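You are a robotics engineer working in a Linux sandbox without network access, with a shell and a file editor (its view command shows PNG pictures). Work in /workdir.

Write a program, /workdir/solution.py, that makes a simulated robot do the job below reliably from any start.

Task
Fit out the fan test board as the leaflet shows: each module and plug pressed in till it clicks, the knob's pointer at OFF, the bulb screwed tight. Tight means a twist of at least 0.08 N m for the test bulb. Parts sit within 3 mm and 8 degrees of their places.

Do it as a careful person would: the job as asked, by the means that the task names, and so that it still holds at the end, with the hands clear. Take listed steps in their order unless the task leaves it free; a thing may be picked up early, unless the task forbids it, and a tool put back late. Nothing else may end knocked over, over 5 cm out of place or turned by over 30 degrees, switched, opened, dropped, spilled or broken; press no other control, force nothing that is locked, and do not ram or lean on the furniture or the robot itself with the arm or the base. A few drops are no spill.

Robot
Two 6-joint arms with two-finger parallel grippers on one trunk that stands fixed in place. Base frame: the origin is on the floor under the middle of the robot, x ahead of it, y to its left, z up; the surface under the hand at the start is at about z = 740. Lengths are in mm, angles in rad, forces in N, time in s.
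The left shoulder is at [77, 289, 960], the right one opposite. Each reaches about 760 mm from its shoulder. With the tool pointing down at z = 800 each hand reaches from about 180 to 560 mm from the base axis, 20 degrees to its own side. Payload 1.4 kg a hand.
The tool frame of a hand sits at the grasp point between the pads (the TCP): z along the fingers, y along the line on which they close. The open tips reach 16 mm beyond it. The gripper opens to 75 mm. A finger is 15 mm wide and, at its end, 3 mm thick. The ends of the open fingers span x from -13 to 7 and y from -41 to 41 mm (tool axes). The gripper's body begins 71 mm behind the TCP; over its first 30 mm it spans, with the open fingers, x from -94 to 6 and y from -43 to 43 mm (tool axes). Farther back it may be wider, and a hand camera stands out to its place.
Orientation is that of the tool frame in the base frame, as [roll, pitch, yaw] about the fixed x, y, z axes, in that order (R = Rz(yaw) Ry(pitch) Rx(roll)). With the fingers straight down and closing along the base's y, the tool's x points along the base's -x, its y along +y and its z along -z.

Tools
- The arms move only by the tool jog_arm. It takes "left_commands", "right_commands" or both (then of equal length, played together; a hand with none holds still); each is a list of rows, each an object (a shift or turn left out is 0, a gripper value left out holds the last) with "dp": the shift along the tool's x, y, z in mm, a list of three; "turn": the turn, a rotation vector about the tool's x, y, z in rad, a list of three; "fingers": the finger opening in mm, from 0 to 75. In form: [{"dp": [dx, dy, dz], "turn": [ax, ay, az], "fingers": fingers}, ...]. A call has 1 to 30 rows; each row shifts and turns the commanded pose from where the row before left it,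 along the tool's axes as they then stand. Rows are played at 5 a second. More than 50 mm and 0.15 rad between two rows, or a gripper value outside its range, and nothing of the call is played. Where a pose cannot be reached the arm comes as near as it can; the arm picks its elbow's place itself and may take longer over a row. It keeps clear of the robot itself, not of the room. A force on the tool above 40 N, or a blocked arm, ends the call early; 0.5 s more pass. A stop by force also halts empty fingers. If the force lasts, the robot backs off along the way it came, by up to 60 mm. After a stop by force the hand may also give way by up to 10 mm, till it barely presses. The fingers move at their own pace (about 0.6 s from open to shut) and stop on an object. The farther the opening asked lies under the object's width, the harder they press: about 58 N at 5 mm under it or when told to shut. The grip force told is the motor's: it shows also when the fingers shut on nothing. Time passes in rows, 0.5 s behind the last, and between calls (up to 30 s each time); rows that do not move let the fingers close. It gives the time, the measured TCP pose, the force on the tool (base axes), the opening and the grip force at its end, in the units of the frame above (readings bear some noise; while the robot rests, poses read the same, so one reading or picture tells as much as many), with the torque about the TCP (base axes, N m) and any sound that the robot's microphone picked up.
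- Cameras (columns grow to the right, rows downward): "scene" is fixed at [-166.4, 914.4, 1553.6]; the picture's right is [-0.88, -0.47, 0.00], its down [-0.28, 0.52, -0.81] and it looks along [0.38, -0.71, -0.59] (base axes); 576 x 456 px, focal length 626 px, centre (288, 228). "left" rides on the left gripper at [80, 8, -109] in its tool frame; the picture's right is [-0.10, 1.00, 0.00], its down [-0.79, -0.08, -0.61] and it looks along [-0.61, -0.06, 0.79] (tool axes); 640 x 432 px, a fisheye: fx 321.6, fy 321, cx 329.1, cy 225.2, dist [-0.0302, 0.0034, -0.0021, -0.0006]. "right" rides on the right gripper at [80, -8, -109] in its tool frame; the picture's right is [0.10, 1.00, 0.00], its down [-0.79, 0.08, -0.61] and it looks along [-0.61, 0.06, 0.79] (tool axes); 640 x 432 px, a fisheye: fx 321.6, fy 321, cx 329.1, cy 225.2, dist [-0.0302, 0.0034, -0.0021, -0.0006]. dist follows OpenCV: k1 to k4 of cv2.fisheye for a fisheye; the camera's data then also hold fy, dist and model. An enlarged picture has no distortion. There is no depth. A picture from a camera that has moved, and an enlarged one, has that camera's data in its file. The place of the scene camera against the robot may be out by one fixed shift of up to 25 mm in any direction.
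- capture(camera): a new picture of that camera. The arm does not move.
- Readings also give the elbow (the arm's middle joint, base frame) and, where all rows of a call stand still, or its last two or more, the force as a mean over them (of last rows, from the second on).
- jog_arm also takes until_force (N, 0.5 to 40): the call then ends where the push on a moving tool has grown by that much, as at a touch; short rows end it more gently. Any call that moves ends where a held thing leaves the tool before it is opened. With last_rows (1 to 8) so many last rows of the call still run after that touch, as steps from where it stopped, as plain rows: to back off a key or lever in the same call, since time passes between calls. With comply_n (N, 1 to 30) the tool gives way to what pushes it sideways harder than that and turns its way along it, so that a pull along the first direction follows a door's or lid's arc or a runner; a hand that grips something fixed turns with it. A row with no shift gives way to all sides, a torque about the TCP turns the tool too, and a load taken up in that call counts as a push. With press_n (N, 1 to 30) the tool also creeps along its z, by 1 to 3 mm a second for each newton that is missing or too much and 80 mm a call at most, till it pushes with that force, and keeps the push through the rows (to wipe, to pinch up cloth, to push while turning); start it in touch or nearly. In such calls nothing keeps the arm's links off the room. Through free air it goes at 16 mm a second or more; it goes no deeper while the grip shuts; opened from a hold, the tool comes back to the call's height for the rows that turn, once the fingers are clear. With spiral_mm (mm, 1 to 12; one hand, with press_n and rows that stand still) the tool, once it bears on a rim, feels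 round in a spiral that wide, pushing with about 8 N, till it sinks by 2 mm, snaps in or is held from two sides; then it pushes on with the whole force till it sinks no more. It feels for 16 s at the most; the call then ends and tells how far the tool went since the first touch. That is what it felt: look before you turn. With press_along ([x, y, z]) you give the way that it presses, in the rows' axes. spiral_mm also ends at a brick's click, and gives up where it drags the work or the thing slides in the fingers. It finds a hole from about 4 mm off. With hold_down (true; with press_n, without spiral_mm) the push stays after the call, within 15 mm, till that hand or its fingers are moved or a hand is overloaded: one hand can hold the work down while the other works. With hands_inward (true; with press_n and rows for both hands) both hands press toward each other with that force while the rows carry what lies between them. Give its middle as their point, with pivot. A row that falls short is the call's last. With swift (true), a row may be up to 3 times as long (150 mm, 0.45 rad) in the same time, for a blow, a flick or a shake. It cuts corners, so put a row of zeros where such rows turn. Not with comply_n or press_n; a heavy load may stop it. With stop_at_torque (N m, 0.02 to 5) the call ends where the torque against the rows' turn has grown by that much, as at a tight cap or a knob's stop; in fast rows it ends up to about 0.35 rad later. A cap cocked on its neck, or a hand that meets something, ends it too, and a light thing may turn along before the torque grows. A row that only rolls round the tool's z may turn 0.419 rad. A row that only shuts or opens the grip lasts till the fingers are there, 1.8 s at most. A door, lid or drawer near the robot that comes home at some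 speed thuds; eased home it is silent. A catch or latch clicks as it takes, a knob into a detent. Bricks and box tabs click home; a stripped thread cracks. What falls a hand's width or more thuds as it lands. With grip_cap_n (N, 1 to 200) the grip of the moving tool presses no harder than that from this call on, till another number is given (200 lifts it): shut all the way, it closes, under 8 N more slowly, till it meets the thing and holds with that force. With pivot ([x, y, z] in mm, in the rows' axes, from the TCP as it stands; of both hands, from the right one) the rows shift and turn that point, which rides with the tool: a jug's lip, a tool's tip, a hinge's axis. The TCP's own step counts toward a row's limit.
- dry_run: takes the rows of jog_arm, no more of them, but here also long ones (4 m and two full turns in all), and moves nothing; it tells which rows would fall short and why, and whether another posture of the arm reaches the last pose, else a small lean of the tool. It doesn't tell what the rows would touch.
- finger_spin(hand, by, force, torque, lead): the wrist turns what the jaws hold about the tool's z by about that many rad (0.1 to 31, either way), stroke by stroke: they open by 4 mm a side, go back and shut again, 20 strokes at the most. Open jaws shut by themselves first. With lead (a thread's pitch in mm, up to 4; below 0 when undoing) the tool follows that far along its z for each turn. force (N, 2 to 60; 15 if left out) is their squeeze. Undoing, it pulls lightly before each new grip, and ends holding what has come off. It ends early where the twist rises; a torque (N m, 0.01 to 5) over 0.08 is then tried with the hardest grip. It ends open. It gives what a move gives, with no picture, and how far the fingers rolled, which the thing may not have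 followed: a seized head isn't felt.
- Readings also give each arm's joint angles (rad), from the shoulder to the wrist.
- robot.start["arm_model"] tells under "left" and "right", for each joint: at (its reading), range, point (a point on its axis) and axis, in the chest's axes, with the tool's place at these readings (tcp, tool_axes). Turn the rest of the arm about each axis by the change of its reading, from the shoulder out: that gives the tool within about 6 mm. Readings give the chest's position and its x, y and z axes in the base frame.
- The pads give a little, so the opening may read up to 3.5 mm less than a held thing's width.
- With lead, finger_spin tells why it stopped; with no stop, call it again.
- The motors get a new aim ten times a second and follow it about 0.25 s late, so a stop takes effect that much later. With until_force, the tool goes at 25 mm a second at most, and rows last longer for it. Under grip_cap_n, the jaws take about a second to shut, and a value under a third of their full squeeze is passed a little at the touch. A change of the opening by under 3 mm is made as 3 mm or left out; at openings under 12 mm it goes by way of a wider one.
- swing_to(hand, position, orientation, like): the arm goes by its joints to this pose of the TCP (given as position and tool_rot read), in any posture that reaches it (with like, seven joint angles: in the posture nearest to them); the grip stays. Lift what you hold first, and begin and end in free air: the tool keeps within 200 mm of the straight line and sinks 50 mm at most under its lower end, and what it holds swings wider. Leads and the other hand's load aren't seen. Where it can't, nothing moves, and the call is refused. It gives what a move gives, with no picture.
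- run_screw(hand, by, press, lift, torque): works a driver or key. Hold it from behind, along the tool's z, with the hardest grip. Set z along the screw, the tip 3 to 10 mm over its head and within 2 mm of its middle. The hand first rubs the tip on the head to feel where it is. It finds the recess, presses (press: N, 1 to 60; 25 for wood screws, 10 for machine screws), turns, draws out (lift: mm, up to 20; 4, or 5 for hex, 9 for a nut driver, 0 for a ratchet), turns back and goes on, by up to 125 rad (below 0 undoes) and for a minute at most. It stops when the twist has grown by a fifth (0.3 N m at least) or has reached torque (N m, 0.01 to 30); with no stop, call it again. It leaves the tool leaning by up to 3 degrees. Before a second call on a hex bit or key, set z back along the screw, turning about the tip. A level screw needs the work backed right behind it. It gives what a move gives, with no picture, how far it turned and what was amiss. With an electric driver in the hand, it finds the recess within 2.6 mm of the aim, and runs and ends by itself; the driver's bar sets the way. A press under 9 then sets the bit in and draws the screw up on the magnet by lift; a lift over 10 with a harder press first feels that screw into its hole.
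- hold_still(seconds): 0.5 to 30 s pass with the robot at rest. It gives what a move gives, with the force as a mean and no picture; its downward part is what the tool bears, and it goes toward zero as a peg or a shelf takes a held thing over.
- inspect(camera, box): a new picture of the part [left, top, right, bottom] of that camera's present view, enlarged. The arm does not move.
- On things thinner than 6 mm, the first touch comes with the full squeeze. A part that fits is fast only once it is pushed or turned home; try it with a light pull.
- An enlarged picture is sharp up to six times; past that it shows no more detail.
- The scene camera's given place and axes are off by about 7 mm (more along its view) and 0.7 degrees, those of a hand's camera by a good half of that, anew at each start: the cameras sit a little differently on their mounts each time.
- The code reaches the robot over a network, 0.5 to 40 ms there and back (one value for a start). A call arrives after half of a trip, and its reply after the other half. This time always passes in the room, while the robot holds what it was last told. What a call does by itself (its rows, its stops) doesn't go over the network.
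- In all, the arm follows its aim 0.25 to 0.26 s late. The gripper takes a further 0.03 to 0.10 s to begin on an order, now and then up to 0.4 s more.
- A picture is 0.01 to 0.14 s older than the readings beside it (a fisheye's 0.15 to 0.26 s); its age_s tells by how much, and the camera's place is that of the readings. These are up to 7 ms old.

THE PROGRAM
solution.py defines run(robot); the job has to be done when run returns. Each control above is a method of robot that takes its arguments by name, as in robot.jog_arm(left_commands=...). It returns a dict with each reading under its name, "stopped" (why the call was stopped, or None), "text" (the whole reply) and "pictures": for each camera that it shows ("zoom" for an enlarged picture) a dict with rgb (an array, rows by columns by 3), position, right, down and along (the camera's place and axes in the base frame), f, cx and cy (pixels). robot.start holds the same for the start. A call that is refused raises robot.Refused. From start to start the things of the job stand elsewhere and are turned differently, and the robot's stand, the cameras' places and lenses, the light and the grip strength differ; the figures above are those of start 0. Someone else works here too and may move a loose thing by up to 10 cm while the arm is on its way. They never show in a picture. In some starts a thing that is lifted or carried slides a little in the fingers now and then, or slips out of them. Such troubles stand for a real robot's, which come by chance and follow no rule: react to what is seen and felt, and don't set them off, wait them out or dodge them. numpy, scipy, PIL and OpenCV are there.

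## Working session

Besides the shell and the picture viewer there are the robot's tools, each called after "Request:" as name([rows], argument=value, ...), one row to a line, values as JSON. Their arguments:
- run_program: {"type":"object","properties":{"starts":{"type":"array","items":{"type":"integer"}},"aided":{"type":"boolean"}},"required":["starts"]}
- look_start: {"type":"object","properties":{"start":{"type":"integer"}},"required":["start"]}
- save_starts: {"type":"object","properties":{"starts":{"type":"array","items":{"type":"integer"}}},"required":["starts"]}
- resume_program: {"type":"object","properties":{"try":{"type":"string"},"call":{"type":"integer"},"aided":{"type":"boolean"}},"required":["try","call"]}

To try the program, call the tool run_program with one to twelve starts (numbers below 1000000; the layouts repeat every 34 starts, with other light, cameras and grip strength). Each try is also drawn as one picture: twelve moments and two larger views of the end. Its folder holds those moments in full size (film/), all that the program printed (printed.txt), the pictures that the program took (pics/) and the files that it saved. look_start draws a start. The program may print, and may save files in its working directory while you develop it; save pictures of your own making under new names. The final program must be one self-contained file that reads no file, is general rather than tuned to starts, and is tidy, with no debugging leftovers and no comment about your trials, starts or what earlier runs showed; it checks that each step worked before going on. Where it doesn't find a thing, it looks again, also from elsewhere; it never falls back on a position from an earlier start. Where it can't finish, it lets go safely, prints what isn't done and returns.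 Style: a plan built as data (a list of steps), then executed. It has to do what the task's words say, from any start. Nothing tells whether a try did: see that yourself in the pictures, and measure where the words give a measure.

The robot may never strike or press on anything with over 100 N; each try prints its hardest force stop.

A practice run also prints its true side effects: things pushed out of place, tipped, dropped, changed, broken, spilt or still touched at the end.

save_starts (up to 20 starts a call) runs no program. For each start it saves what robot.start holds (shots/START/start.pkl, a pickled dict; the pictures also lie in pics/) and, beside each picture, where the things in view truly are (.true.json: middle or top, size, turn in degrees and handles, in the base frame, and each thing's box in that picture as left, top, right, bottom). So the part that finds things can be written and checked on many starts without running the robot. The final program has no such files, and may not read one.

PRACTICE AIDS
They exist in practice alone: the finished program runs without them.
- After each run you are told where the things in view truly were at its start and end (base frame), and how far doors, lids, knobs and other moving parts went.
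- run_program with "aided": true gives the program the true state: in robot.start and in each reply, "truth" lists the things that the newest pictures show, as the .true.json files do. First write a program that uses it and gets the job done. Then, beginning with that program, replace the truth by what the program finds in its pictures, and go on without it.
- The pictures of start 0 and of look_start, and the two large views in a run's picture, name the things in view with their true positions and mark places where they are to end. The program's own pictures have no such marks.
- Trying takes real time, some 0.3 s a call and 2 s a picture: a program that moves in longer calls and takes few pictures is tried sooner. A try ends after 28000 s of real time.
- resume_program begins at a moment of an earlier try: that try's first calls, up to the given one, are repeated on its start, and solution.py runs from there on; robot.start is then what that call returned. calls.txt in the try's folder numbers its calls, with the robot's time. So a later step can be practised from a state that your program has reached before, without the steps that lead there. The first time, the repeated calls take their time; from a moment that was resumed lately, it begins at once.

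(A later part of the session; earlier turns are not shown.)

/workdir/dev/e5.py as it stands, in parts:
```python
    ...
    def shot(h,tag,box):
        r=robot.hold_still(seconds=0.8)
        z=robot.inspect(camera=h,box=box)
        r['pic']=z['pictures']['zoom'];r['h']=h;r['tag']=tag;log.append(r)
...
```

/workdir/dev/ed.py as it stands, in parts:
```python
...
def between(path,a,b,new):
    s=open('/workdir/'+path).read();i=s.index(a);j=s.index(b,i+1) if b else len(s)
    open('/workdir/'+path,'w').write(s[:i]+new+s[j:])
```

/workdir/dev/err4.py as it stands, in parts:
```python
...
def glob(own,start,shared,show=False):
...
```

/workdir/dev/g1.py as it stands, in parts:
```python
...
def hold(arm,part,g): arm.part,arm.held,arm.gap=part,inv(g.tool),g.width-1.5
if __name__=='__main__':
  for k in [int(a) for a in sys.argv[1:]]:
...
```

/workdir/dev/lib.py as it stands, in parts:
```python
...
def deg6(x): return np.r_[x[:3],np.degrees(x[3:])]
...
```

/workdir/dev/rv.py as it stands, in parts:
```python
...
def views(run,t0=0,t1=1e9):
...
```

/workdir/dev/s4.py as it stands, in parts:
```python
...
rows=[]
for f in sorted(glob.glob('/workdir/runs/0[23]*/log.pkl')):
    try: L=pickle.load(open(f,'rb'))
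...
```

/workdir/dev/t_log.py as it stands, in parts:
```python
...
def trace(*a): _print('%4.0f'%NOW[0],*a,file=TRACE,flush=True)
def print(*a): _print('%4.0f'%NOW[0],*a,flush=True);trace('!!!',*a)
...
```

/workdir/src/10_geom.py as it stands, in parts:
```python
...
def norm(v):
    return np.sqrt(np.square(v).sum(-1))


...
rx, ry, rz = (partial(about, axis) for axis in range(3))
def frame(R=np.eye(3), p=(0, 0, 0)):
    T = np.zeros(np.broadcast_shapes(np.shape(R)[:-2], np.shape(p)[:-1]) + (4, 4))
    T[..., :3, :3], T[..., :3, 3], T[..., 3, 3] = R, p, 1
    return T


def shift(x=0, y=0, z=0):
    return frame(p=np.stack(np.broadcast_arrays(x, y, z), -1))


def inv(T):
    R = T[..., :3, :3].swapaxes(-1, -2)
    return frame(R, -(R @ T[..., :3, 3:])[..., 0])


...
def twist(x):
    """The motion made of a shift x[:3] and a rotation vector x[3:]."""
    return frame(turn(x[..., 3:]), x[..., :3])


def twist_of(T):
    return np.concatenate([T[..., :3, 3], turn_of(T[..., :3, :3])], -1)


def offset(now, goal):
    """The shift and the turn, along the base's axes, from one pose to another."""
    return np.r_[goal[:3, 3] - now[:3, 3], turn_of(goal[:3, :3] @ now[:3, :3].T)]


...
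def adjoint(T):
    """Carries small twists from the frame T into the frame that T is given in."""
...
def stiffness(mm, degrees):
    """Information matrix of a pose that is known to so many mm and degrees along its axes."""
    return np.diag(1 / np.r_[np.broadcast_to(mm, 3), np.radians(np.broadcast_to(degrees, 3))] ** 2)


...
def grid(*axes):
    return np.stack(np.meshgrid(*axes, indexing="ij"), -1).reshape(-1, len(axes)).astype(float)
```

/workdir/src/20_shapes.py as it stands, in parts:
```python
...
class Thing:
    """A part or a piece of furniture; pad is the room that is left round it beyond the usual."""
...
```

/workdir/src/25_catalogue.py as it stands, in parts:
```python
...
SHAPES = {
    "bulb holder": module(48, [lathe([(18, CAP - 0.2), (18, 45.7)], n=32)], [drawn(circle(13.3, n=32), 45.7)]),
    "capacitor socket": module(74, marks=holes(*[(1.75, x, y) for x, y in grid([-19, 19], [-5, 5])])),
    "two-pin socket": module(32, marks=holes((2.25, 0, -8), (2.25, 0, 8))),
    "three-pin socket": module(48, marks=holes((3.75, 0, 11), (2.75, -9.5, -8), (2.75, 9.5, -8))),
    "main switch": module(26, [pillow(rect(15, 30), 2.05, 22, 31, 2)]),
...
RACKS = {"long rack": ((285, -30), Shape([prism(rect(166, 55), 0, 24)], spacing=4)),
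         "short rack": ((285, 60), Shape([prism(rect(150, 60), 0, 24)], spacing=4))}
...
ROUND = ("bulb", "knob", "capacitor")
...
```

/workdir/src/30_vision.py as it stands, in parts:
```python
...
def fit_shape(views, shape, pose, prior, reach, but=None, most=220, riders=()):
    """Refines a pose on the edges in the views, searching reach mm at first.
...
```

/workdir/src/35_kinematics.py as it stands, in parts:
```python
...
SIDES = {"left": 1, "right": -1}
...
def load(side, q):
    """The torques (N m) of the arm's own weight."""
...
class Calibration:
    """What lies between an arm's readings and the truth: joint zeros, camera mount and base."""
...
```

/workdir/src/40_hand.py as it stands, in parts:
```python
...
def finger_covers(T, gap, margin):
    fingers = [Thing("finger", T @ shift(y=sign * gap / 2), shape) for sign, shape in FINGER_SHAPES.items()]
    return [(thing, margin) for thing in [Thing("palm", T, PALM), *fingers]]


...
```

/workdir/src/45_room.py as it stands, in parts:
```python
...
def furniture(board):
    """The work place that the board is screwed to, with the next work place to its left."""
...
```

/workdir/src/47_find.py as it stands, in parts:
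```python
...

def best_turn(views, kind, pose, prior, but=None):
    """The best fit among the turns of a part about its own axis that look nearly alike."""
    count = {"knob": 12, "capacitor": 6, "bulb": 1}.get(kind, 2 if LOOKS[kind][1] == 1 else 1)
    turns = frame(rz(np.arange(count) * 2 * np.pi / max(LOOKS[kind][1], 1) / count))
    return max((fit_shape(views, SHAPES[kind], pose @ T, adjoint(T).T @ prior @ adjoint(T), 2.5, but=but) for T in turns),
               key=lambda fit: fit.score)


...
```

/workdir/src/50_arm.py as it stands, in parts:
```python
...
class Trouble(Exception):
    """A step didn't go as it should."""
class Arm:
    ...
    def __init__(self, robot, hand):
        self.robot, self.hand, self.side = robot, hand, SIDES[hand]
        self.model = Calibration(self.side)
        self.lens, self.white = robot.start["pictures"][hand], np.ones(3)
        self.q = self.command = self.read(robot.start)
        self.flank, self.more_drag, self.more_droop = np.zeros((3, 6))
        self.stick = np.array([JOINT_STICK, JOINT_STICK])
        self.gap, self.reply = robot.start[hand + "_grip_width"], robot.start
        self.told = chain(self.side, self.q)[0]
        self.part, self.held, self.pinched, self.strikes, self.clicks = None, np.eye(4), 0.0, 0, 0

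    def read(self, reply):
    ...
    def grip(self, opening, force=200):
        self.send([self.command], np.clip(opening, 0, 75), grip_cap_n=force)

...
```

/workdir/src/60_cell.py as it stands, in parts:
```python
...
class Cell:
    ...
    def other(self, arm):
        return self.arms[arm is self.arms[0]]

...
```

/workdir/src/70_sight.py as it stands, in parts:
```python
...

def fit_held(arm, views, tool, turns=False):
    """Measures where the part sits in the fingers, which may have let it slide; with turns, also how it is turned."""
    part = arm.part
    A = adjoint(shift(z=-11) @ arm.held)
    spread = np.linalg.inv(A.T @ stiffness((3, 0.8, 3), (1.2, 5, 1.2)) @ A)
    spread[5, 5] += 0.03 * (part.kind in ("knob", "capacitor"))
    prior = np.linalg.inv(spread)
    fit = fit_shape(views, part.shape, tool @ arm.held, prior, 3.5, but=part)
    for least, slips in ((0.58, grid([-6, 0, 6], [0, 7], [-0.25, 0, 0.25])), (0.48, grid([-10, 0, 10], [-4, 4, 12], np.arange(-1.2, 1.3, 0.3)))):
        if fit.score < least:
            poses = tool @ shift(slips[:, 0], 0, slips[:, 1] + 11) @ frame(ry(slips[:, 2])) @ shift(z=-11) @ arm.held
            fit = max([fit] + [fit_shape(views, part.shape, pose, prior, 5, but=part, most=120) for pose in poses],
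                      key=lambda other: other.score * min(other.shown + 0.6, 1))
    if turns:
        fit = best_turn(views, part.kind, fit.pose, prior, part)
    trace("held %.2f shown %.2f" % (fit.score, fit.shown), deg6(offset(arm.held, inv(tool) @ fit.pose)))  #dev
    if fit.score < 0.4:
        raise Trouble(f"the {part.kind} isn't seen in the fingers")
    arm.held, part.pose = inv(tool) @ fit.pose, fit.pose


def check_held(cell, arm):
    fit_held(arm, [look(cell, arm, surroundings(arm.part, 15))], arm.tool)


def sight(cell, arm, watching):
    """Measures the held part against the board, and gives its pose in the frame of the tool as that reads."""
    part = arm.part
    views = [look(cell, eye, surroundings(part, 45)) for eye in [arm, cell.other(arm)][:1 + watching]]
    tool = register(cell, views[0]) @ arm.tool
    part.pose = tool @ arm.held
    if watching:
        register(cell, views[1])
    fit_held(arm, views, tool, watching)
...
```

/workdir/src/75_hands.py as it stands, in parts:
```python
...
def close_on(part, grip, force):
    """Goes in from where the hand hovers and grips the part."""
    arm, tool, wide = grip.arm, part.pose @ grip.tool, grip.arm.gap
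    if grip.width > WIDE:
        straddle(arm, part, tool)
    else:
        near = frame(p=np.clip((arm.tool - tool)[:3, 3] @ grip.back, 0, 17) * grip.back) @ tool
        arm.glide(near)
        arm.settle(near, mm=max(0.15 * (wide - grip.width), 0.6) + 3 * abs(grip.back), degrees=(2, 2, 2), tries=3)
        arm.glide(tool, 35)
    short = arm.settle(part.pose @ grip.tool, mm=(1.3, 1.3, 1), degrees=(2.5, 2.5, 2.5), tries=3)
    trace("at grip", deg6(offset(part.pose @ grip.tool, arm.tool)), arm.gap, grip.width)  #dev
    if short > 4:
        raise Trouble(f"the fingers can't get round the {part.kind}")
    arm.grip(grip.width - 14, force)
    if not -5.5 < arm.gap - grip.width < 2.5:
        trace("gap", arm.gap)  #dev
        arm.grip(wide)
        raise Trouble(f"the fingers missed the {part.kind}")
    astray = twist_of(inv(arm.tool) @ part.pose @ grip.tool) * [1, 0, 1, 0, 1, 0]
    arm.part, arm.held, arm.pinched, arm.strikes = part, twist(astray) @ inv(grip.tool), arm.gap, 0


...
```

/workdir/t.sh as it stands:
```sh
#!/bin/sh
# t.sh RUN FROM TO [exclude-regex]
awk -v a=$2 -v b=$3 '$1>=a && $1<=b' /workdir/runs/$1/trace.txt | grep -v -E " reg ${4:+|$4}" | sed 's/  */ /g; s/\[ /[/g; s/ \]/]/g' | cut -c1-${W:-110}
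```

View /workdir/tmp/m.png

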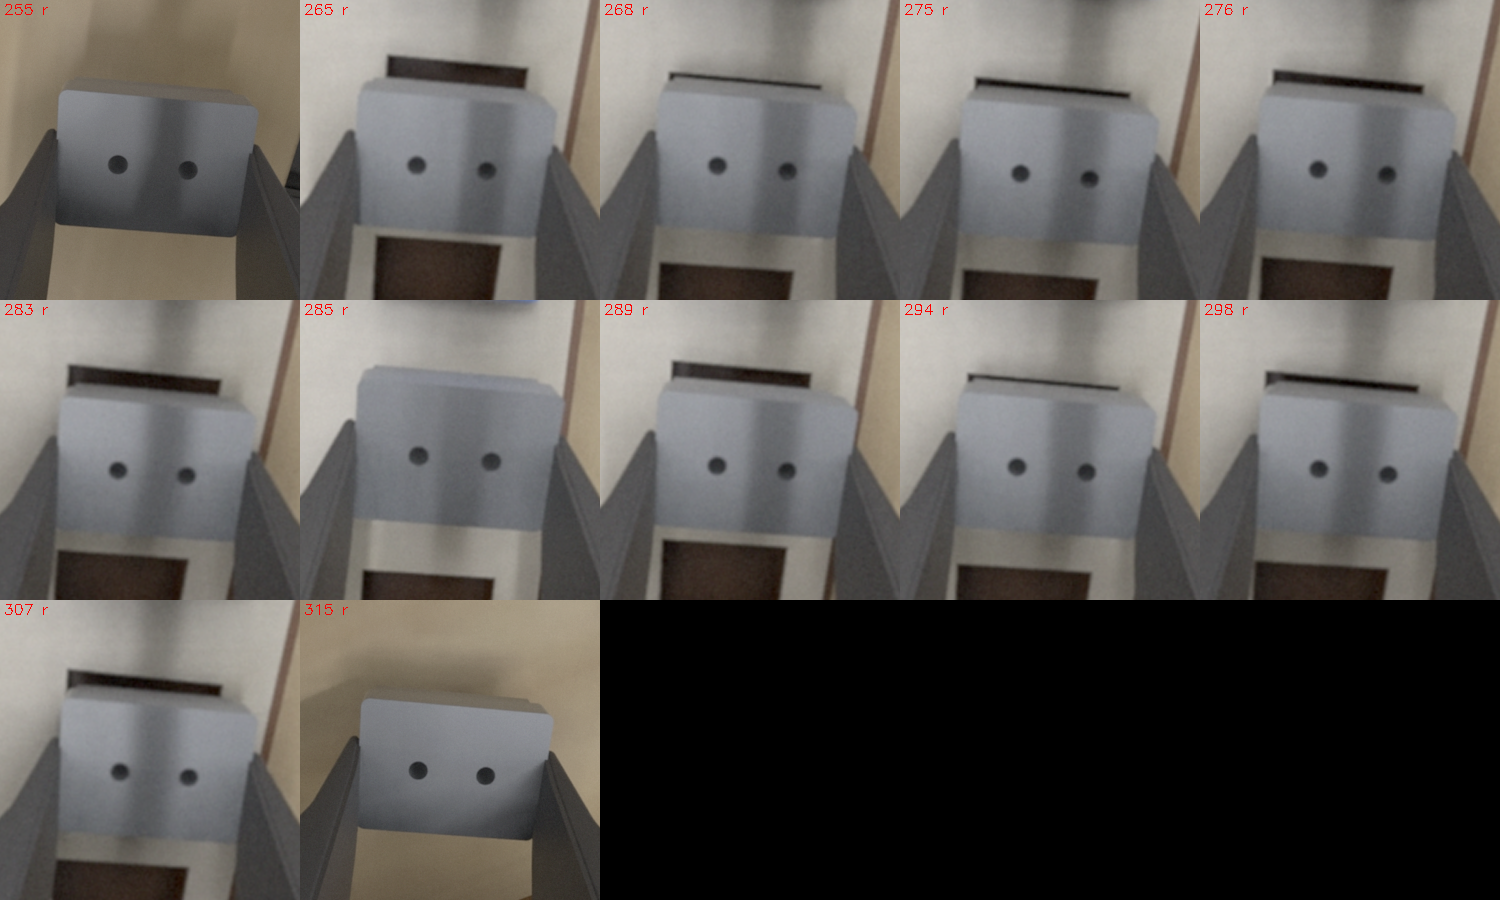

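```bash
cd /workdir && cat > dev/h1.py <<'EOF'
"""replay of in-hand fits; usage: RUN.. ; caches nothing"""
from dev.rv import *
import dev.lib as lib
from types import SimpleNamespace as NS
lib.trace=lambda *a:None
def holds(run):
    L,V=views(run,140,1e9);M={h:Calibration(SIDES[h],L['errors'][h]) for h in SIDES};out=[];cur=None
    fixed=furniture(L['board'])+[Thing(n,p,RACKS[n][1]) for n,p in L['racks']]
    for i,v in enumerate(V):
        m=v.shot
        if m['part'] is None: continue
        things=[Thing(k,p) for k,p in m['parts']];part=things[m['part']];tool=M[m['hand']].tool(m['q']);held=inv(tool)@part.pose
        vs=[v]+[w for w in V[i+1:i+2] if w.shot['part'] is None and w.shot['hand']!=m['hand'] and w.shot['time']-m['time']<.7]
        for w in vs: w.covers=[(t,.4) for t in things]+[(t,-3.5 if t.kind in RACKS else -.6) for t in fixed if t.kind=='board' or t.kind in RACKS]
        if len(vs)>1: vs[1].covers+=finger_covers(v.camera@inv(M[m['hand']].mount),m['gap'],3)
        # a new hold begins where the hand was open in between
        opened=cur is None or cur['hand']!=m['hand'] or any(c['hand']==m['hand'] and c['reply'][m['hand']+'_grip_width']>m['gap']+3 for c in L['calls'][cur['call']:m['call']])
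        if opened: cur=dict(hand=m['hand'],kind=part.kind,shots=[],held=held);out.append(cur)
        cur['call']=m['call'];cur['shots'].append((m['time'],vs,v.camera@inv(M[m['hand']].mount),part,held))
    return out
def replay(h,fn):
    arm=NS(held=h['held'],sure=0);res=[]
    for t,vs,tool,part,_ in h['shots']:
        arm.part=part;part.pose=tool@arm.held
        try: s=fn(arm,vs,tool,len(vs)>1)
        except Trouble: s=0
        res.append((t,arm.held,len(vs),getattr(arm,'sure',0)))
    return res
def dev_(h,A,B):
    o=twist_of(inv(A)@B)
    if h['kind'] in ROUND or abs(o[5])>2: o=offset(A,B);o[3:]=np.cross(A[:3,2],B[:3,2])
    return norm(o[:2]),abs(o[2]),np.degrees(norm(o[3:5]))
if __name__=='__main__':
    tot=[]
    for run in sys.argv[1:]:
        for h in holds(run):
            if len(h['shots'])<2: continue
            r=replay(h,fit_held);D=np.array([dev_(h,r[0][1],x[1]) for x in r[1:]]);tot.append(D.max(0))
            if D[:,0].max()>1.8: print(run,h['kind'],int(r[0][0]),' '.join('%.1f%s'%(d[0],'w'*(x[2]-1)) for d,x in zip(D,r[1:])),flush=True)
    tot=np.array(tot);print(len(tot),np.percentile(tot,[50,80,95,100],axis=0).T)
EOF
time (python3 -m dev.h1 030_start8 030_start7 030_start3 > tmp/h1a.txt & python3 -m dev.h1 030_start15 030_start17 030_start10 >tmp/h1b.txt; wait); cat tmp/h1a.txt tmp/h1b.txt
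```

```text
030_start8 two-pin socket 255 0.3 1.9 2.7 3.8 7.0 0.4 0.7 2.1 3.3 4.9 0.4
030_start8 rocker switch 616 0.6 5.9 0.9 0.3 0.5 0.5
030_start8 rocker switch 672 1.0 6.8 0.8 0.2 0.3 0.6 7.2 0.4 5.9 0.1
030_start7 bulb holder 194 0.3 0.4 0.2 0.5 0.4 22.0 24.9 24.8
030_start7 pilot lamp 557 0.1 2.5 4.0 6.2 1.0
030_start7 pilot lamp 600 0.1 1.1 2.5 4.2 0.4
030_start7 three-pin plug 1664 1.5 1.5 2.1 1.7 1.8 2.3 1.1w 1.1w
030_start3 fuse carrier 1082 1.3 1.1 1.6 1.7 1.9 2.4 0.5w 0.5w
69 [[ 0.48  1.1   6.08 24.9 ]
 [ 0.4   0.75  3.78  5.97]
 [ 0.51  1.21 10.6  35.02]]
030_start15 capacitor socket 233 0.0 8.7 13.7 21.5 21.6 21.7
030_start15 capacitor 1526 2.2
71 [[ 0.36  0.86  1.44 21.71]
 [ 0.24  0.55  1.71 20.01]
 [ 0.42  0.83  2.85 47.79]]
real	0m17.721s
user	0m31.698s
sys	0m1.977s
```

```bash
cd /workdir && cat > dev/_e.py <<'EOF'
from dev.ed import *
between('src/70_sight.py','def fit_held(','def check_held','''def fit_held(arm, views, tool, turns=False):
    """Measures where the part sits in the fingers; with turns, also how it is turned.

    Edges of the board can pass for the part's, so it is taken to sit as it first did, unless it has clearly slid.
    """
    part, first = arm.part, arm.held if arm.first_held is None else arm.first_held
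    A = adjoint(shift(z=-11) @ first)
    spread = np.linalg.inv(A.T @ stiffness((3, 0.8, 3), (1.2, 5, 1.2)) @ A)
    spread[5, 5] += 0.03 * (part.kind in ("knob", "capacitor"))
    prior = np.linalg.inv(spread)
    fit = fit_shape(views, part.shape, tool @ first, prior, 3.5, but=part)
    for least, slips in ((0.58, grid([-6, 0, 6], [0, 7], [-0.25, 0, 0.25])), (0.48, grid([-10, 0, 10], [-4, 4, 12], np.arange(-1.2, 1.3, 0.3)))):
        if fit.score < least:
            poses = tool @ shift(slips[:, 0], 0, slips[:, 1] + 11) @ frame(ry(slips[:, 2])) @ shift(z=-11) @ first
            fit = max([fit] + [fit_shape(views, part.shape, pose, prior, 5, but=part, most=120) for pose in poses],
                      key=lambda other: other.score * min(other.shown + 0.6, 1) - 0.005 * norm((other.pose - tool @ first)[:3, 3]))
    slid = arm.first_held is None or turns
    if not slid:
        steady = fit_shape(views, part.shape, tool @ first, STEADY * prior, 1.2, but=part)
        slid = fit.score > steady.score + GAIN
        arm.sure = (round(steady.score,2),round(fit.score,2))  #dev
        fit = fit if slid else steady
    if turns:
        fit = best_turn(views, part.kind, fit.pose, prior, part)
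    trace("held %.2f shown %.2f" % (fit.score, fit.shown), deg6(offset(arm.held, inv(tool) @ fit.pose)), "SLID" * (slid and arm.first_held is not None and not turns))  #dev
    if fit.score < 0.4:
        raise Trouble(f"the {part.kind} isn't seen in the fingers")
    arm.held, part.pose = inv(tool) @ fit.pose, fit.pose
    if slid:
        arm.first_held = arm.held


''')
sub('dev/h1.py',"arm=NS(held=h['held'],sure=0)","arm=NS(held=h['held'],sure=0,first_held=None)")
sub('dev/h1.py',"'w'*(x[2]-1))","'w'*(x[2]-1)+str(x[3]))")
sub('dev/h1.py',"    tot=[]\n","    tot=[];lib.STEADY=float(os.environ.get('S',30));lib.GAIN=float(os.environ.get('G',.08))\n")
sub('dev/h1.py',"D[:,0].max()>1.8","D[:,0].max()>1.2")
EOF
python3 -m dev._e; for S in 30 150; do export S; echo S $S; (python3 -m dev.h1 030_start8 030_start7 030_start3 030_start4 030_start6 > tmp/h1a.txt & python3 -m dev.h1 030_start15 030_start17 030_start10 030_start13 030_start16 >tmp/h1b.txt; wait); cat tmp/h1a.txt tmp/h1b.txt | cut -c1-260; done
```

```text
S 30
030_start7 bulb holder 194 0.1(0.7, 0.69) 0.2(0.72, 0.72) 0.1(0.75, 0.74) 0.2(0.69, 0.68) 0.2(0.73, 0.72) 21.9(0.08, 0.41) 21.8(0.47, 0.51) 21.8(0.61, 0.63)
030_start7 pilot lamp 515 1.8(0.59, 0.68) 0.7(0.64, 0.71)
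030_start6 bulb holder 197 0.0(0.72, 0.72) 0.3(0.73, 0.73) 5.8(0.11, 0.4) 6.9(0.35, 0.46) 8.0(0.37, 0.49)
110 [[ 0.13  0.33  0.59 21.9 ]
 [ 0.1   0.23  0.68 13.2 ]
 [ 0.23  0.47  0.98 35.02]]
030_start15 capacitor socket 233 0.0(0.88, 0.88) 8.8(0.12, 0.49) 13.7(0.36, 0.46) 21.5(0.39, 0.65) 21.4(0.6, 0.6) 21.5(0.63, 0.63)
115 [[ 0.13  0.27  0.54 21.52]
 [ 0.09  0.29  0.75 20.05]
 [ 0.21  0.41  0.9  47.79]]
S 150
030_start7 bulb holder 194 0.0(0.69, 0.69) 0.1(0.7, 0.72) 0.0(0.72, 0.74) 0.1(0.67, 0.68) 0.1(0.71, 0.72) 21.9(0.08, 0.41) 21.8(0.47, 0.51) 21.9(0.6, 0.63)
030_start7 pilot lamp 515 1.8(0.6, 0.68) 0.2(0.56, 0.71)
030_start6 bulb holder 197 0.0(0.72, 0.72) 0.1(0.73, 0.73) 5.8(0.11, 0.4) 6.9(0.36, 0.46) 6.9(0.43, 0.49)
110 [[ 0.06  0.15  0.59 21.9 ]
 [ 0.05  0.13  0.67  4.52]
 [ 0.09  0.21  1.11 35.02]]
030_start15 capacitor socket 233 0.0(0.88, 0.88) 8.8(0.1, 0.49) 8.8(0.43, 0.46) 20.5(0.42, 0.64) 20.5(0.6, 0.6) 20.5(0.61, 0.63)
115 [[ 0.06  0.14  0.66 20.52]
 [ 0.05  0.17  0.67 14.59]
 [ 0.09  0.21  0.9  47.79]]
```

```bash
cd /workdir && cat > dev/_e.py <<'EOF'
from dev.ed import *
sub('src/70_sight.py','STEADY * prior','30 * prior')
sub('src/70_sight.py','steady.score + GAIN','steady.score + 0.08')
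sub('src/70_sight.py','''        arm.sure = (round(steady.score,2),round(fit.score,2))  #dev
''','')
sub('src/70_sight.py','''    if turns:
        fit = best_turn(views, part.kind, fit.pose, prior, part)
''','''    if turns and part.kind in ROUND:
        fit = best_turn(views, part.kind, fit.pose, prior, part, 0.02)
''')
sub('src/47_find.py','''def best_turn(views, kind, pose, prior, but=None):
    """The best fit among the turns of a part about its own axis that look nearly alike."""''','''def best_turn(views, kind, pose, prior, but=None, margin=0.0):
    """The best fit among the turns of a part about its own axis that look nearly alike; another turn has to win by margin."""''')
sub('src/47_find.py','''    return max((fit_shape(views, SHAPES[kind], pose @ T, adjoint(T).T @ prior @ adjoint(T), 2.5, but=but) for T in turns),
               key=lambda fit: fit.score)
''','''    fits = [fit_shape(views, SHAPES[kind], pose @ T, adjoint(T).T @ prior @ adjoint(T), 2.5, but=but) for T in turns]
    return max(fits, key=lambda fit: fit.score + margin * (fit is fits[0]))
''')
sub('src/75_hands.py','''    arm.part, arm.held, arm.pinched, arm.strikes = part, twist(astray) @ inv(grip.tool), arm.gap, 0
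''','''    arm.part, arm.held, arm.first_held, arm.pinched, arm.strikes = part, twist(astray) @ inv(grip.tool), None, arm.gap, 0
''')
sub('src/50_arm.py','''        self.part, self.held, self.pinched, self.strikes, self.clicks = None, np.eye(4), 0.0, 0, 0
''','''        self.part, self.held, self.first_held = None, np.eye(4), None
        self.pinched, self.strikes, self.clicks = 0.0, 0, 0
''')
EOF
python3 -m dev._e; for a in "4 715 760" "6 695 730" "10 720 750" "16 720 750" "17 690 720" "15 955 990" "3 990 1040" "13 700 790" "8 900 960"; do set -- $a; echo "== $1"; W=110 ./t.sh 030_start$1 $2 $3 'reg |held|seen|settled|locate|carry'; done
```

```text
== 4
 717 at grip [-0.3 0.3 -0.9 -0.1 -0.1 -0.1] 59.8 44.0
 734 HEARD pop
 734 leaned [-0.5 0.3 -5. -0.3 0.4 0.1]
 740 stroke 35 [-0.4 -0.7 -0.4 -0.2 -0. -0.3] -1
 752 in seat 0.68 shown 0.83 [0.1 0.2 6.7 -0.6 -0.4 0.]
 756 at grip [0.5 0.1 0. -0.1 -0.2 -0.1] 60.8 44.0
== 6
 709 leaned [-2.2 -0.4 -0.1 -1. 0.7 -0.1]
 710 HEARD pop
 710 leaned [-1.9 0.4 -8.1 -1.3 0.9 -0.]
 720 stroke 60 [0.8 -0.8 -0.8 -0. 0.1 -0.1] -1
== 10
 728 leaned [-0.4 -0.5 -6. -0.4 0.4 0.2]
 735 HEARD pop
 735 stroke 20 [-1.4 1.4 -0.5 -0.1 0.2 0.2] -1
== 16
 731 leaned [-1.2 0.9 -3.6 0.5 1.7 -0.2]
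 733 HEARD pop
 740 stroke 60 [1.7 0.1 -1.2 0.1 -0.2 -0.] -1
== 17
 704 HEARD pop
 704 stroke 25 [1.5 2.4 1. 0.5 -0.2 0.3] -1
 718 in seat 0.62 shown 0.83 [0.1 -0. 6.9 -0. -0.2 0.]
== 15
 971 HEARD pop
 971 leaned [-2.7 0.1 -5.5 -1. 1. 0.6]
 977 stroke 10 [-0.1 -0.2 -1. -0.2 0.2 -0.1] -1
== 3
 991 at grip [1. 0.9 0.7 -1.5 1. -0.3] 58.4 44.0
 996 stroke 20 [-0.4 -0.2 -0.1 -0. 0. 0.1] 0
 999 stroke 40 [-0.7 -0. -0.2 -0. -0. 0.3] 0
1002 stroke 60 [-0.4 0.2 -0.4 0. 0.3 0.6] 0
1007 in seat 0.78 shown 0.71 [-0.2 0. -0.4 0.1 1.1 -0.]
1012 at grip [-1. -1.1 0.2 -0.8 0.4 -0.2] 58.2 44.0
1017 HEARD pop
1017 stroke 20 [3.4 0.2 -0.4 -1. -0.9 1.5] -1
1020 in seat 0.78 shown 0.69 [-0.1 0.1 -0.4 0.3 0.6 0.]
1023 at grip [0.4 1.1 -0.1 0. 0.1 0.2] 58.4 44.0
1028 stroke 20 [1.9 -0.6 -0.1 -0.6 -0.6 0.9] 0
1031 in seat 0.77 shown 0.66 [-0.1 0.1 -0.4 0.3 0.6 0.]
1035 at grip [-0.8 -0. -0.6 0.5 -0.1 0.2] 58.7 44.0
1040 ===== fuse carrier
1040 fuse carrier right cost 0.9 14@76h w38 
== 13
 700 at grip [-0.3 -0.7 -0.4 0.1 0.3 -0.1] 63.6 48.0
 725 leaned [-1.1 -0.3 -0.7 0.3 0.4 -0.]
 726 leaned [-1.6 0. -15.9 0.2 1.1 0.1]
 733 ===== bulb
 733 bulb right cost 0.9 52@10 w44 
 748 at grip [0.5 0.3 -0.4 0.1 -0.3 -0.1] 59.8 44.0
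 767 leaned [-1.2 -2.5 -4.6 -1.1 0.5 -0.4]
 774 stroke 30 [1.3 1. -1.4 0.2 0.1 0.] 0
 790 in seat 0.64 shown 0.81 [-0.3 -0.2 5.9 -0.7 1.9 -0.]
== 8
 907 in seat 0.70 shown 0.83 [0.1 0.1 6.9 -0. -0.3 0.]
 911 at grip [-0.8 0.2 -0.1 -0.2 -0.1 0.2] 59.8 44.0
 921 stroke 80 [1.1 0.1 -0.5 0.1 -0.2 0.3] 0
 927 in seat 0.80 shown 0.81 [-0.3 -0.1 5.3 -0.2 1.6 -0.]
 931 at grip [0.6 -0.6 -0.5 -0. -0.6 -0.1] 58.1 44.0
 946 stroke 80 [0.1 -0.3 -0.4 0.2 -0. -0.1] 0
 952 in seat 0.79 shown 0.81 [-0.4 -0.1 4.4 -0.3 2. 0.]
 957 at grip [-0.2 0.4 0.2 0.4 -0. -0.1] 58.3 44.0
```

```bash
cd /workdir && cat > dev/s8.py <<'EOF'
from dev.lib import *
C=Counter()
for f in sorted(glob.glob('/workdir/runs/0[23]*/log.pkl')):
    try: L=pickle.load(open(f,'rb'))
    except Exception: continue
    for c in L.get('calls',[]):
        if c['reply'].get('heard'): C[repr(c['reply']['heard'])]+=1
print(C)
L=pickle.load(open('/workdir/runs/028_start9/log.pkl','rb'))
print([(c['reply']['time_s'],c['reply']['heard']) for c in L['calls'] if c['reply'].get('heard')])
for r in ('030_start4','030_start3','030_start16'):
    L=pickle.load(open(f'/workdir/runs/{r}/log.pkl','rb'));print(r,[(c['reply']['time_s'],c['reply']['heard']) for c in L['calls'] if c['reply'].get('heard') and 720<c['reply']['time_s']<1040])
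EOF
python3 -m dev.s8; W=120 ./t.sh 028_start9 925 1010 'reg |locate|carry'; python3 -m dev.s3 028_start9 960 985;  python3 -m dev.s3 030_start4 728 744
```

```text
Counter({"'snap'": 311, "'pop'": 18})
[(224.7, 'snap'), (263.6, 'snap'), (294.5, 'snap'), (340.3, 'snap'), (375.3, 'snap'), (416.8, 'snap'), (498.9, 'snap'), (534.8, 'snap'), (572.3, 'snap'), (664.7, 'snap'), (704.2, 'snap'), (745.6, 'pop'), (753.0, 'snap'), (969.6, 'pop')]
030_start4 [(733.7, 'pop'), (741.2, 'snap')]
030_start3 [(726.1, 'snap'), (1016.7, 'pop'), (1017.4, 'snap')]
030_start16 [(732.6, 'pop'), (741.2, 'snap')]
 934 stroke 80 [0.1 -0.8 -0.9 -0.2 0.1 -0.1] 0
 939 in seat 0.73 shown 0.81 [-0.2 -0. -0. 0. 0.4 0.]
 943 at grip [0.4 0.5 -0.7 -0.1 0.2 -0.] 58.5 44.0
 953 stroke 80 [-1.1 -0.7 -1.4 0. 0. 0.7] 0
 958 in seat 0.70 shown 0.82 [-0.1 -0. -0.4 -0. 0.3 -0.]
 963 at grip [1. -0.5 0.2 -0.5 -0.3 -0.] 58.5 44.0
 970 HEARD pop
 974 !!! bulb: the left arm was stopped: stopped in row 14 (left hand): the held thing left the tool; the commanded pose
 981 in seat 0.63 shown 0.83 [-0.1 0.1 1.5 0. -0.8 -0.]
 985 at grip [-0.5 0.8 -0.6 0.1 0.2 0.1] 60.0 44.0
 996 stroke 80 [-0.7 -0.7 -0.7 -0.5 0.3 1.8] -1
1001 in seat 0.72 shown 0.82 [-0.4 -0. 0.1 -0.4 1.9 -0.]
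1005 at grip [-0.7 -0.3 -0.6 0. 0.1 -0.] 58.5 44.0
960.1 l [ 16.  43.  74.  49. 100.  30.] lead [ 0.3 -0.4  0.1  0.1  0.   0. ] [512. 178. 851.] [ 2.  0. -1.] 58.5 
961.6 l [ 16.  43.  74.  49. 100.  30.] lead [ 0.3 -0.5 -0.4 -0.   0.   0.2] [510. 179. 849.] [-2.  1. -1.] 58.5 
963.2 l [ 16.  43.  74.  48. 100.  30.] lead [ 0.2 -0.4 -0.1  0.2  0.1  0. ] [512. 177. 851.] [-0.  0. -1.] 58.5 
964.9 l [ 16.  43.  74.  49. 100.  30.] lead [ 0.2 -0.4 -0.1  0.   0.1  0.1] [512. 178. 851.] [ 1. -0.  0.] 43.3 
969.6 l [ 15.  43.  74.  45.  87. -15.] lead [-0.2  2.  -0.6  2.9  0.1 -0.9] [520. 177. 852.] [-4. -0.  0.] 40.3 pop
973.2 l [ 16.  45.  71.  52.  78. -48.] lead [ 0.  -0.4 -0.1 -0.   0.1 -0. ] [519. 165. 852.] [ 1. -0.  0.] 30.0 
974.0 l [ 16.  45.  71.  52.  78. -48.] lead [ 0.  -0.4 -0.1 -0.   0.1  0.1] [520. 164. 853.] [ 2. -1.  0.] 30.0 
975.0 l [ 16.  45.  71.  52.  77. -48.] lead [-0.1 -0.4 -0.1 -0.   0.2  0.1] [520. 164. 853.] [ 4. -1.  1.] 38.0 
977.1 l [ 16.  43.  62.  61.  77. -48.] lead [ 0.2 -0.1  0.5 -0.2  0.  -0.1] [521. 163. 903.] [ 2. -0.  0.] 38.0 
981.3 l [ 16.  41.  67.  58. 100.  30.] lead [ 0.2 -0.4 -0.2  0.  -0.1  0. ] [510. 179. 894.] [-2.  1. -2.] 60.0 
983.5 l [ 16.  42.  72.  52. 100.  30.] lead [ 0.3 -0.3 -0.  -0.2 -0.  -0. ] [509. 178. 871.] [2. 0. 0.] 60.0 
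728.9 l [ 10.  39.  78.  50.  65. -63.] lead [ 0.3  0.  -0.4  0.3 -0.  -0.1] [514. 183. 867.] [-5.  2. -2.] 42.9 
730.4 l [ 10.  40.  78.  50.  65. -63.] lead [ 0.3 -0.6 -0.2 -0.1 -0.1  0. ] [512. 183. 863.] [ 1. -0. -0.] 42.9 
732.1 l [ 10.  40.  78.  50.  65. -63.] lead [ 0.3 -0.3 -0.2 -0.1 -0.1 -0. ] [511. 183. 858.] [ 0.  0. -2.] 42.9 
733.7 l [ 10.  40.  79.  49.  65. -63.] lead [-0.   1.9  0.7  1.7  1.2 -0.1] [510. 185. 854.] [-2.  1.  4.] 42.9 pop
735.2 l [ 10.  40.  79.  49.  65. -63.] lead [ 0.1  2.1  1.6  0.4  1.5 -0.1] [510. 185. 854.] [2. 0. 6.] 42.9 
736.1 l [ 10.  40.  79.  49.  65. -63.] lead [ 0.2 -0.5 -0.2 -0.1 -0.2 -0. ] [511. 186. 855.] [ 1. -0.  1.] 42.9 
740.3 l [  10.   54.   54.   79.   63. -103.] lead [ 0.2 -0.2 -0.2  0.1  0.1  0.2] [513. 184. 855.] [3. 0. 2.] 42.9 
741.2 l [  10.   54.   54.   79.   63. -103.] lead [ 0.2 -0.2 -0.2  0.1  0.1  0.1] [513. 184. 855.] [2. 0. 0.] 57.9 snap
742.8 l [  10.   54.   54.   79.   63. -103.] lead [ 0.3 -0.3 -0.1  0.  -0.  -0. ] [513. 184. 855.] [ 3.  0. -0.] 57.9 
```

```bash
cd /workdir && for a in "17 965 1260" "15 215 300" "15 1470 1545" "8 1050 1110" "16 1150 1200"; do set -- $a; echo "== $1"; W=130 ./t.sh 030_start$1 $2 $3 'reg |seen|settled'; done
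```

```text
== 17
 978 locate 0.79 shown 0.48 [-9.2 -3.5 -8.9 -0.8 3.3 0.8]
 978 fuse carrier right cost 9.8 10@10 w22 FETCH
1006 at grip [5.7 2.8 6.1 0.2 -0.9 0.1] 26.0 22.330626
1006 !!! fuse carrier: the fingers can't get round the fuse carrier
1010 tight fuse carrier -0.2 bare 0.1
1010 fuse carrier left cost 10.2 28@-5 w24 FETCH
1035 vantage 1.89 left [-0. 0.2 1.] 300.0
1035 again 0.21: 0.52 0.82
1035 locate 0.82 shown 1.00 [10.1 5.8 11.3 0.8 -3.2 -2.8]
1035 fuse carrier right cost 7.5 41@102 w38 FETCH
1053 again 0.17: 0.35 0.58
1053 again 0.17: 0.42 0.72
1053 locate 0.72 shown 0.44 [-7. -16.5 -7.9 -8.2 1.1 -0.7]
1053 fuse carrier right cost 9.8 10@1 w21 FETCH
1083 at grip [-1. 1.9 32.1 0. 0.1 0.2] 24.8 21.248316
1083 !!! fuse carrier: the fingers can't get round the fuse carrier
1086 tight fuse carrier -0.1 bare 1.8
1086 capacitor left cost 7.5 34@-35 w43 FETCH
1120 locate 0.67 shown 0.61 [-2. -2.1 -0.3 1.8 2.3 -0.6]
1120 capacitor right cost 1.3 31@76 w23 
1135 locate 0.83 shown 0.97 [2.7 1.7 -0.5 -2. -2.2 -0.4]
1152 at grip [-0. 0.8 -0.4 0.5 0.1 0.1] 28.8 23.988342
1156 held 0.82 shown 0.68 [-0.3 0.4 0.4 -0.3 0. 0.5]
1164 held 0.84 shown 0.69 [0.1 -0.1 -0.1 -0.1 0.1 -0.2]
1167 put [0.3 -0.6 -1.4 0.1 0. 0.2]
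1170 fuse carrier left cost 8.1 30@-7 w22 FETCH
1188 vantage 1.93 left [-0. 0.2 1.] 300.0
1188 again 0.21: 0.59 0.78
1188 locate 0.79 shown 1.00 [7.3 16.2 7.2 8.2 -1.1 0.6]
1188 fuse carrier left cost 7.3 31@-9 w22 FETCH
1210 at grip [0.6 -0.5 0.2 -0.4 -0.2 -0.1] 38.0 21.612629
1213 held 0.42 shown 0.93 [0.7 0.6 -3. 0.3 2. 0.4]
1213 carry ['enter inf', 'hand_over inf', 'put_down 5.7']
1223 held 0.41 shown 0.95 [0.5 0.4 -1. 0.1 0.4 -0.]
1230 put [0.3 0.8 1.1 0. -0.7 0.1]
1234 fuse carrier left cost 1.1 30@59h w38 
1240 locate 0.77 shown 1.00 [7.2 -2.6 -0.8 0.1 -0. -11.4]
1240 fuse carrier left cost 0.6 30@48h w38 
1242 locate 0.77 shown 1.00 [-0.7 0.6 0. 0.1 0. 0.]
1248 at grip [-0.4 -0.4 -0.4 -0.2 -0.1 -0.1] 51.6 38.0
1251 held 0.73 shown 0.86 [-0.5 0.5 -0.5 0.1 -0.3 -0.1]
1251 carry ['enter 1.1']
1258 held 0.79 shown 0.86 [0.3 0.1 -0.4 -0. 0.2 0.]
1260 held 0.80 shown 0.86 [-0. 0. -0. -0. 0.3 0.1]
== 15
 217 ===== capacitor socket
 217 capacitor socket left cost 0.2 7@30 w44 
 223 locate 0.92 shown 1.00 [0.4 -0.1 -0.7 0. -0.2 -0.]
 230 at grip [-0.7 0.2 -0.3 -0.2 0.2 0.1] 59.8 44.0
 233 held 0.89 shown 0.80 [-0.9 0.3 0.1 -0. -0.1 0.1]
 233 carry ['enter inf', 'hand_over inf', 'put_down 6.0']
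 237 held 0.88 shown 0.81 [0. -0. 0.1 0.1 0.1 -0.]
 240 put [0.3 0.5 -0.5 -0.1 0. -0.1]
 244 capacitor socket left cost 2.3 37@59 w74 
 248 locate 0.91 shown 1.00 [-0.1 0. -1. 0.2 -0.2 -0.2]
 254 rolled [0.8 -0.6 0.4 -0.1 -0.5 -0.]
 256 shoved [-3.1 0.8 -1.9 -0.1 0.5 0.1]
 265 at grip [4.5 -1.7 5. 1.8 -2.9 -0.1] 74.8 74.0
 265 !!! capacitor socket: the fingers can't get round the capacitor socket
 268 capacitor socket left cost 3.6 45@59 w74 
 270 locate 0.83 shown 1.00 [3.4 0. -0.2 0. -0.2 1.7]
 277 rolled [-0.4 -0.6 0.6 -0.1 -0. -0.1]
 279 shoved [-3.4 1.5 -2.4 0.1 0.7 0.1]
 284 at grip [-0.3 0.1 -0.4 0.4 -0.3 0.1] 74.6 74.0
 287 held 0.77 shown 0.89 [0.1 0.3 -0.5 0.1 0.1 0.3]
 287 carry ['enter 0.8']
 293 held 0.77 shown 0.90 [0.1 0. -0. -0. 0.2 0.]
 296 held 0.77 shown 0.89 [-0.2 -0. 0.2 0.1 -0.1 0.1]
 298 held 0.76 shown 0.89 [-0. 0.1 -0.1 -0.3 -0.1 -0.1]
== 15
1472 ===== capacitor
1472 capacitor right cost 7.5 46@30 w24 FETCH
1492 locate 0.71 shown 1.00 [-0.2 0.2 0.5 -81.4 -47.1 -0.4]
1506 at grip [-1.5 -0.3 -4.6 -0.6 0.4 -0.2] 36.0 24.291847
1506 !!! capacitor: the fingers can't get round the capacitor
1509 capacitor right cost 3.0 45@32 w23 
1513 locate 0.72 shown 1.00 [-0.8 -0.9 -1.2 -1.2 -0.3 -0.]
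1524 at grip [0.5 -0.3 -0.8 0.2 -0.1 -0.1] 33.0 25.642332
1526 held 0.58 shown 1.00 [8. 0.9 6.1 0.9 12.5 1.6]
1526 carry ['enter inf', 'hand_over inf', 'put_down 6.2']
1537 held 0.59 shown 1.00 [2.2 -0.1 -3.3 0.3 0.9 -0.6]
1542 put [-0.9 -1.2 0.5 -0.3 0.3 0.1]
== 8
1050 in seat 0.81 shown 0.81 [-0.3 -0. 1.3 -0.2 1.3 -0.]
1055 at grip [-1.1 0.4 0.2 0.7 0.2 -0.] 58.6 44.0
1060 stroke 20 [-0. -0.1 0.4 0.1 -0.2 0.2] 0
1063 stroke 40 [-0.2 -0.4 0.1 0.2 0.1 -0.2] 0
1066 stroke 60 [-0.6 -0.5 0.2 0.2 0. 0.2] 0
1069 stroke 80 [-0.3 -0.2 -0.1 0.6 0.3 0.1] 0
1075 in seat 0.81 shown 0.81 [-0.3 -0. 0.5 -0.2 1.5 -0.]
1083 at grip [-4.1 0.3 -6.2 0.5 1.3 -0.1] 58.8 44.0
1083 !!! bulb: the fingers can't get round the bulb
1088 in seat 0.74 shown 0.82 [0. 0. 1.4 -0.1 -0.3 -0.]
1092 at grip [-0.8 -0.5 -0.3 0. 0.1 -0.1] 59.8 44.0
1097 stroke 20 [-0.2 -0.1 -0.3 0.3 -0. 0.] 0
1100 stroke 40 [-0.1 -0.2 -0.6 0.3 -0. 0.2] 0
1103 stroke 60 [-0. 0.3 -0.3 0.5 0. 0.2] 0
1106 stroke 80 [0.3 -0.2 -0.6 0.2 -0.1 0.1] 0
== 16
1150 ===== capacitor
1150 capacitor right cost 0.7 4@41 w24 
1161 locate 0.66 shown 1.00 [-1.2 -0.8 -0.5 13.3 -15.4 -0.4]
1167 at grip [-0.2 1.1 0.7 -0. -0.9 -0.1] 40.0 23.0
1170 held 0.63 shown 0.87 [0.3 -0.1 0.5 -5.4 0.2 -1.]
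1170 carry ['enter inf', 'hand_over 3.9']
1174 held 0.68 shown 0.87 [0. -0. 0. -0.1 0.1 0.1]
1174 !!! capacitor: out of reach
1174 carry ['enter inf', 'hand_over 4.9', 'put_down 8.9']
1179 held 0.73 shown 0.87 [-0.1 -0. 0.1 0.1 -0. 0.]
1187 offered 0.77 shown 0.85 [1.8 0. 2.2 -0.2 -0.9 0.1] 54@103h 33@-59h
1192 at grip [0.4 0.2 0. -0.1 0.2 0.] 30.9 23.0
```

```bash
cd /workdir && cat dev/d10.py; python3 -m dev.v9 030_start17 975 1260 'fuse car'
```

```text
"""replay locate on logged hover views"""
from dev.rv import *
for run in sys.argv[1:]:
    L,V=views(run);T=[(float(l.split()[0]),l.strip()) for l in open(f'runs/{run}/trace.txt') if ' locate ' in l];S=[]
    names=[(float(l.split()[0]),l) for l in open(f'runs/{run}/trace.txt') if ' cost ' in l]
    for t,line in T:
        vs=[v for v in V if abs(v.shot['time']-t)<.51 and v.shot['part'] is None]
        if not vs: continue
        v=vs[-1];nm=[l for a,l in names if a<=t][-1];parts=[Thing(n,p) for n,p in v.shot['parts']]
        c=[p for p in parts if ' '+p.kind+' left' in nm or ' '+p.kind+' right' in nm]
        part=min(c,key=lambda p:norm(v.pixels(p.middle)-v.size/2))
        class C: pass
        cell=C();cell.forget=lambda p:None;fixed=furniture(L['board'])+[Thing(n,p,RACKS[n][1]) for n,p in L['racks']]
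        v.covers=[(t,.4) for t in parts]+[(t,-3.5 if t.kind in RACKS else -.6) for t in fixed if t.kind=='board' or t.kind in RACKS]
        import dev.lib as B
        B.look=lambda *a:v;out=[];B.trace=lambda *a:out.append(' '.join(map(str,a)));t0=time.time()
        try: B.locate(cell,None,part)
        except Trouble: out.append('GONE')
        sc=float([o for o in out if o.startswith('locate')][0].split()[1]);S.append(sc)
        tilt=np.degrees(np.arccos(min(1,part.pose[2,2])))
        if sc<.6 or len(out)>1 or 2<tilt<70: print(part.kind,line[:18],'->',' | '.join(out)[:140],'tilt %d'%tilt,'%.1fs'%(time.time()-t0))
    print(run,len(S),np.round(np.percentile(S,[10,50,90]),2))
```

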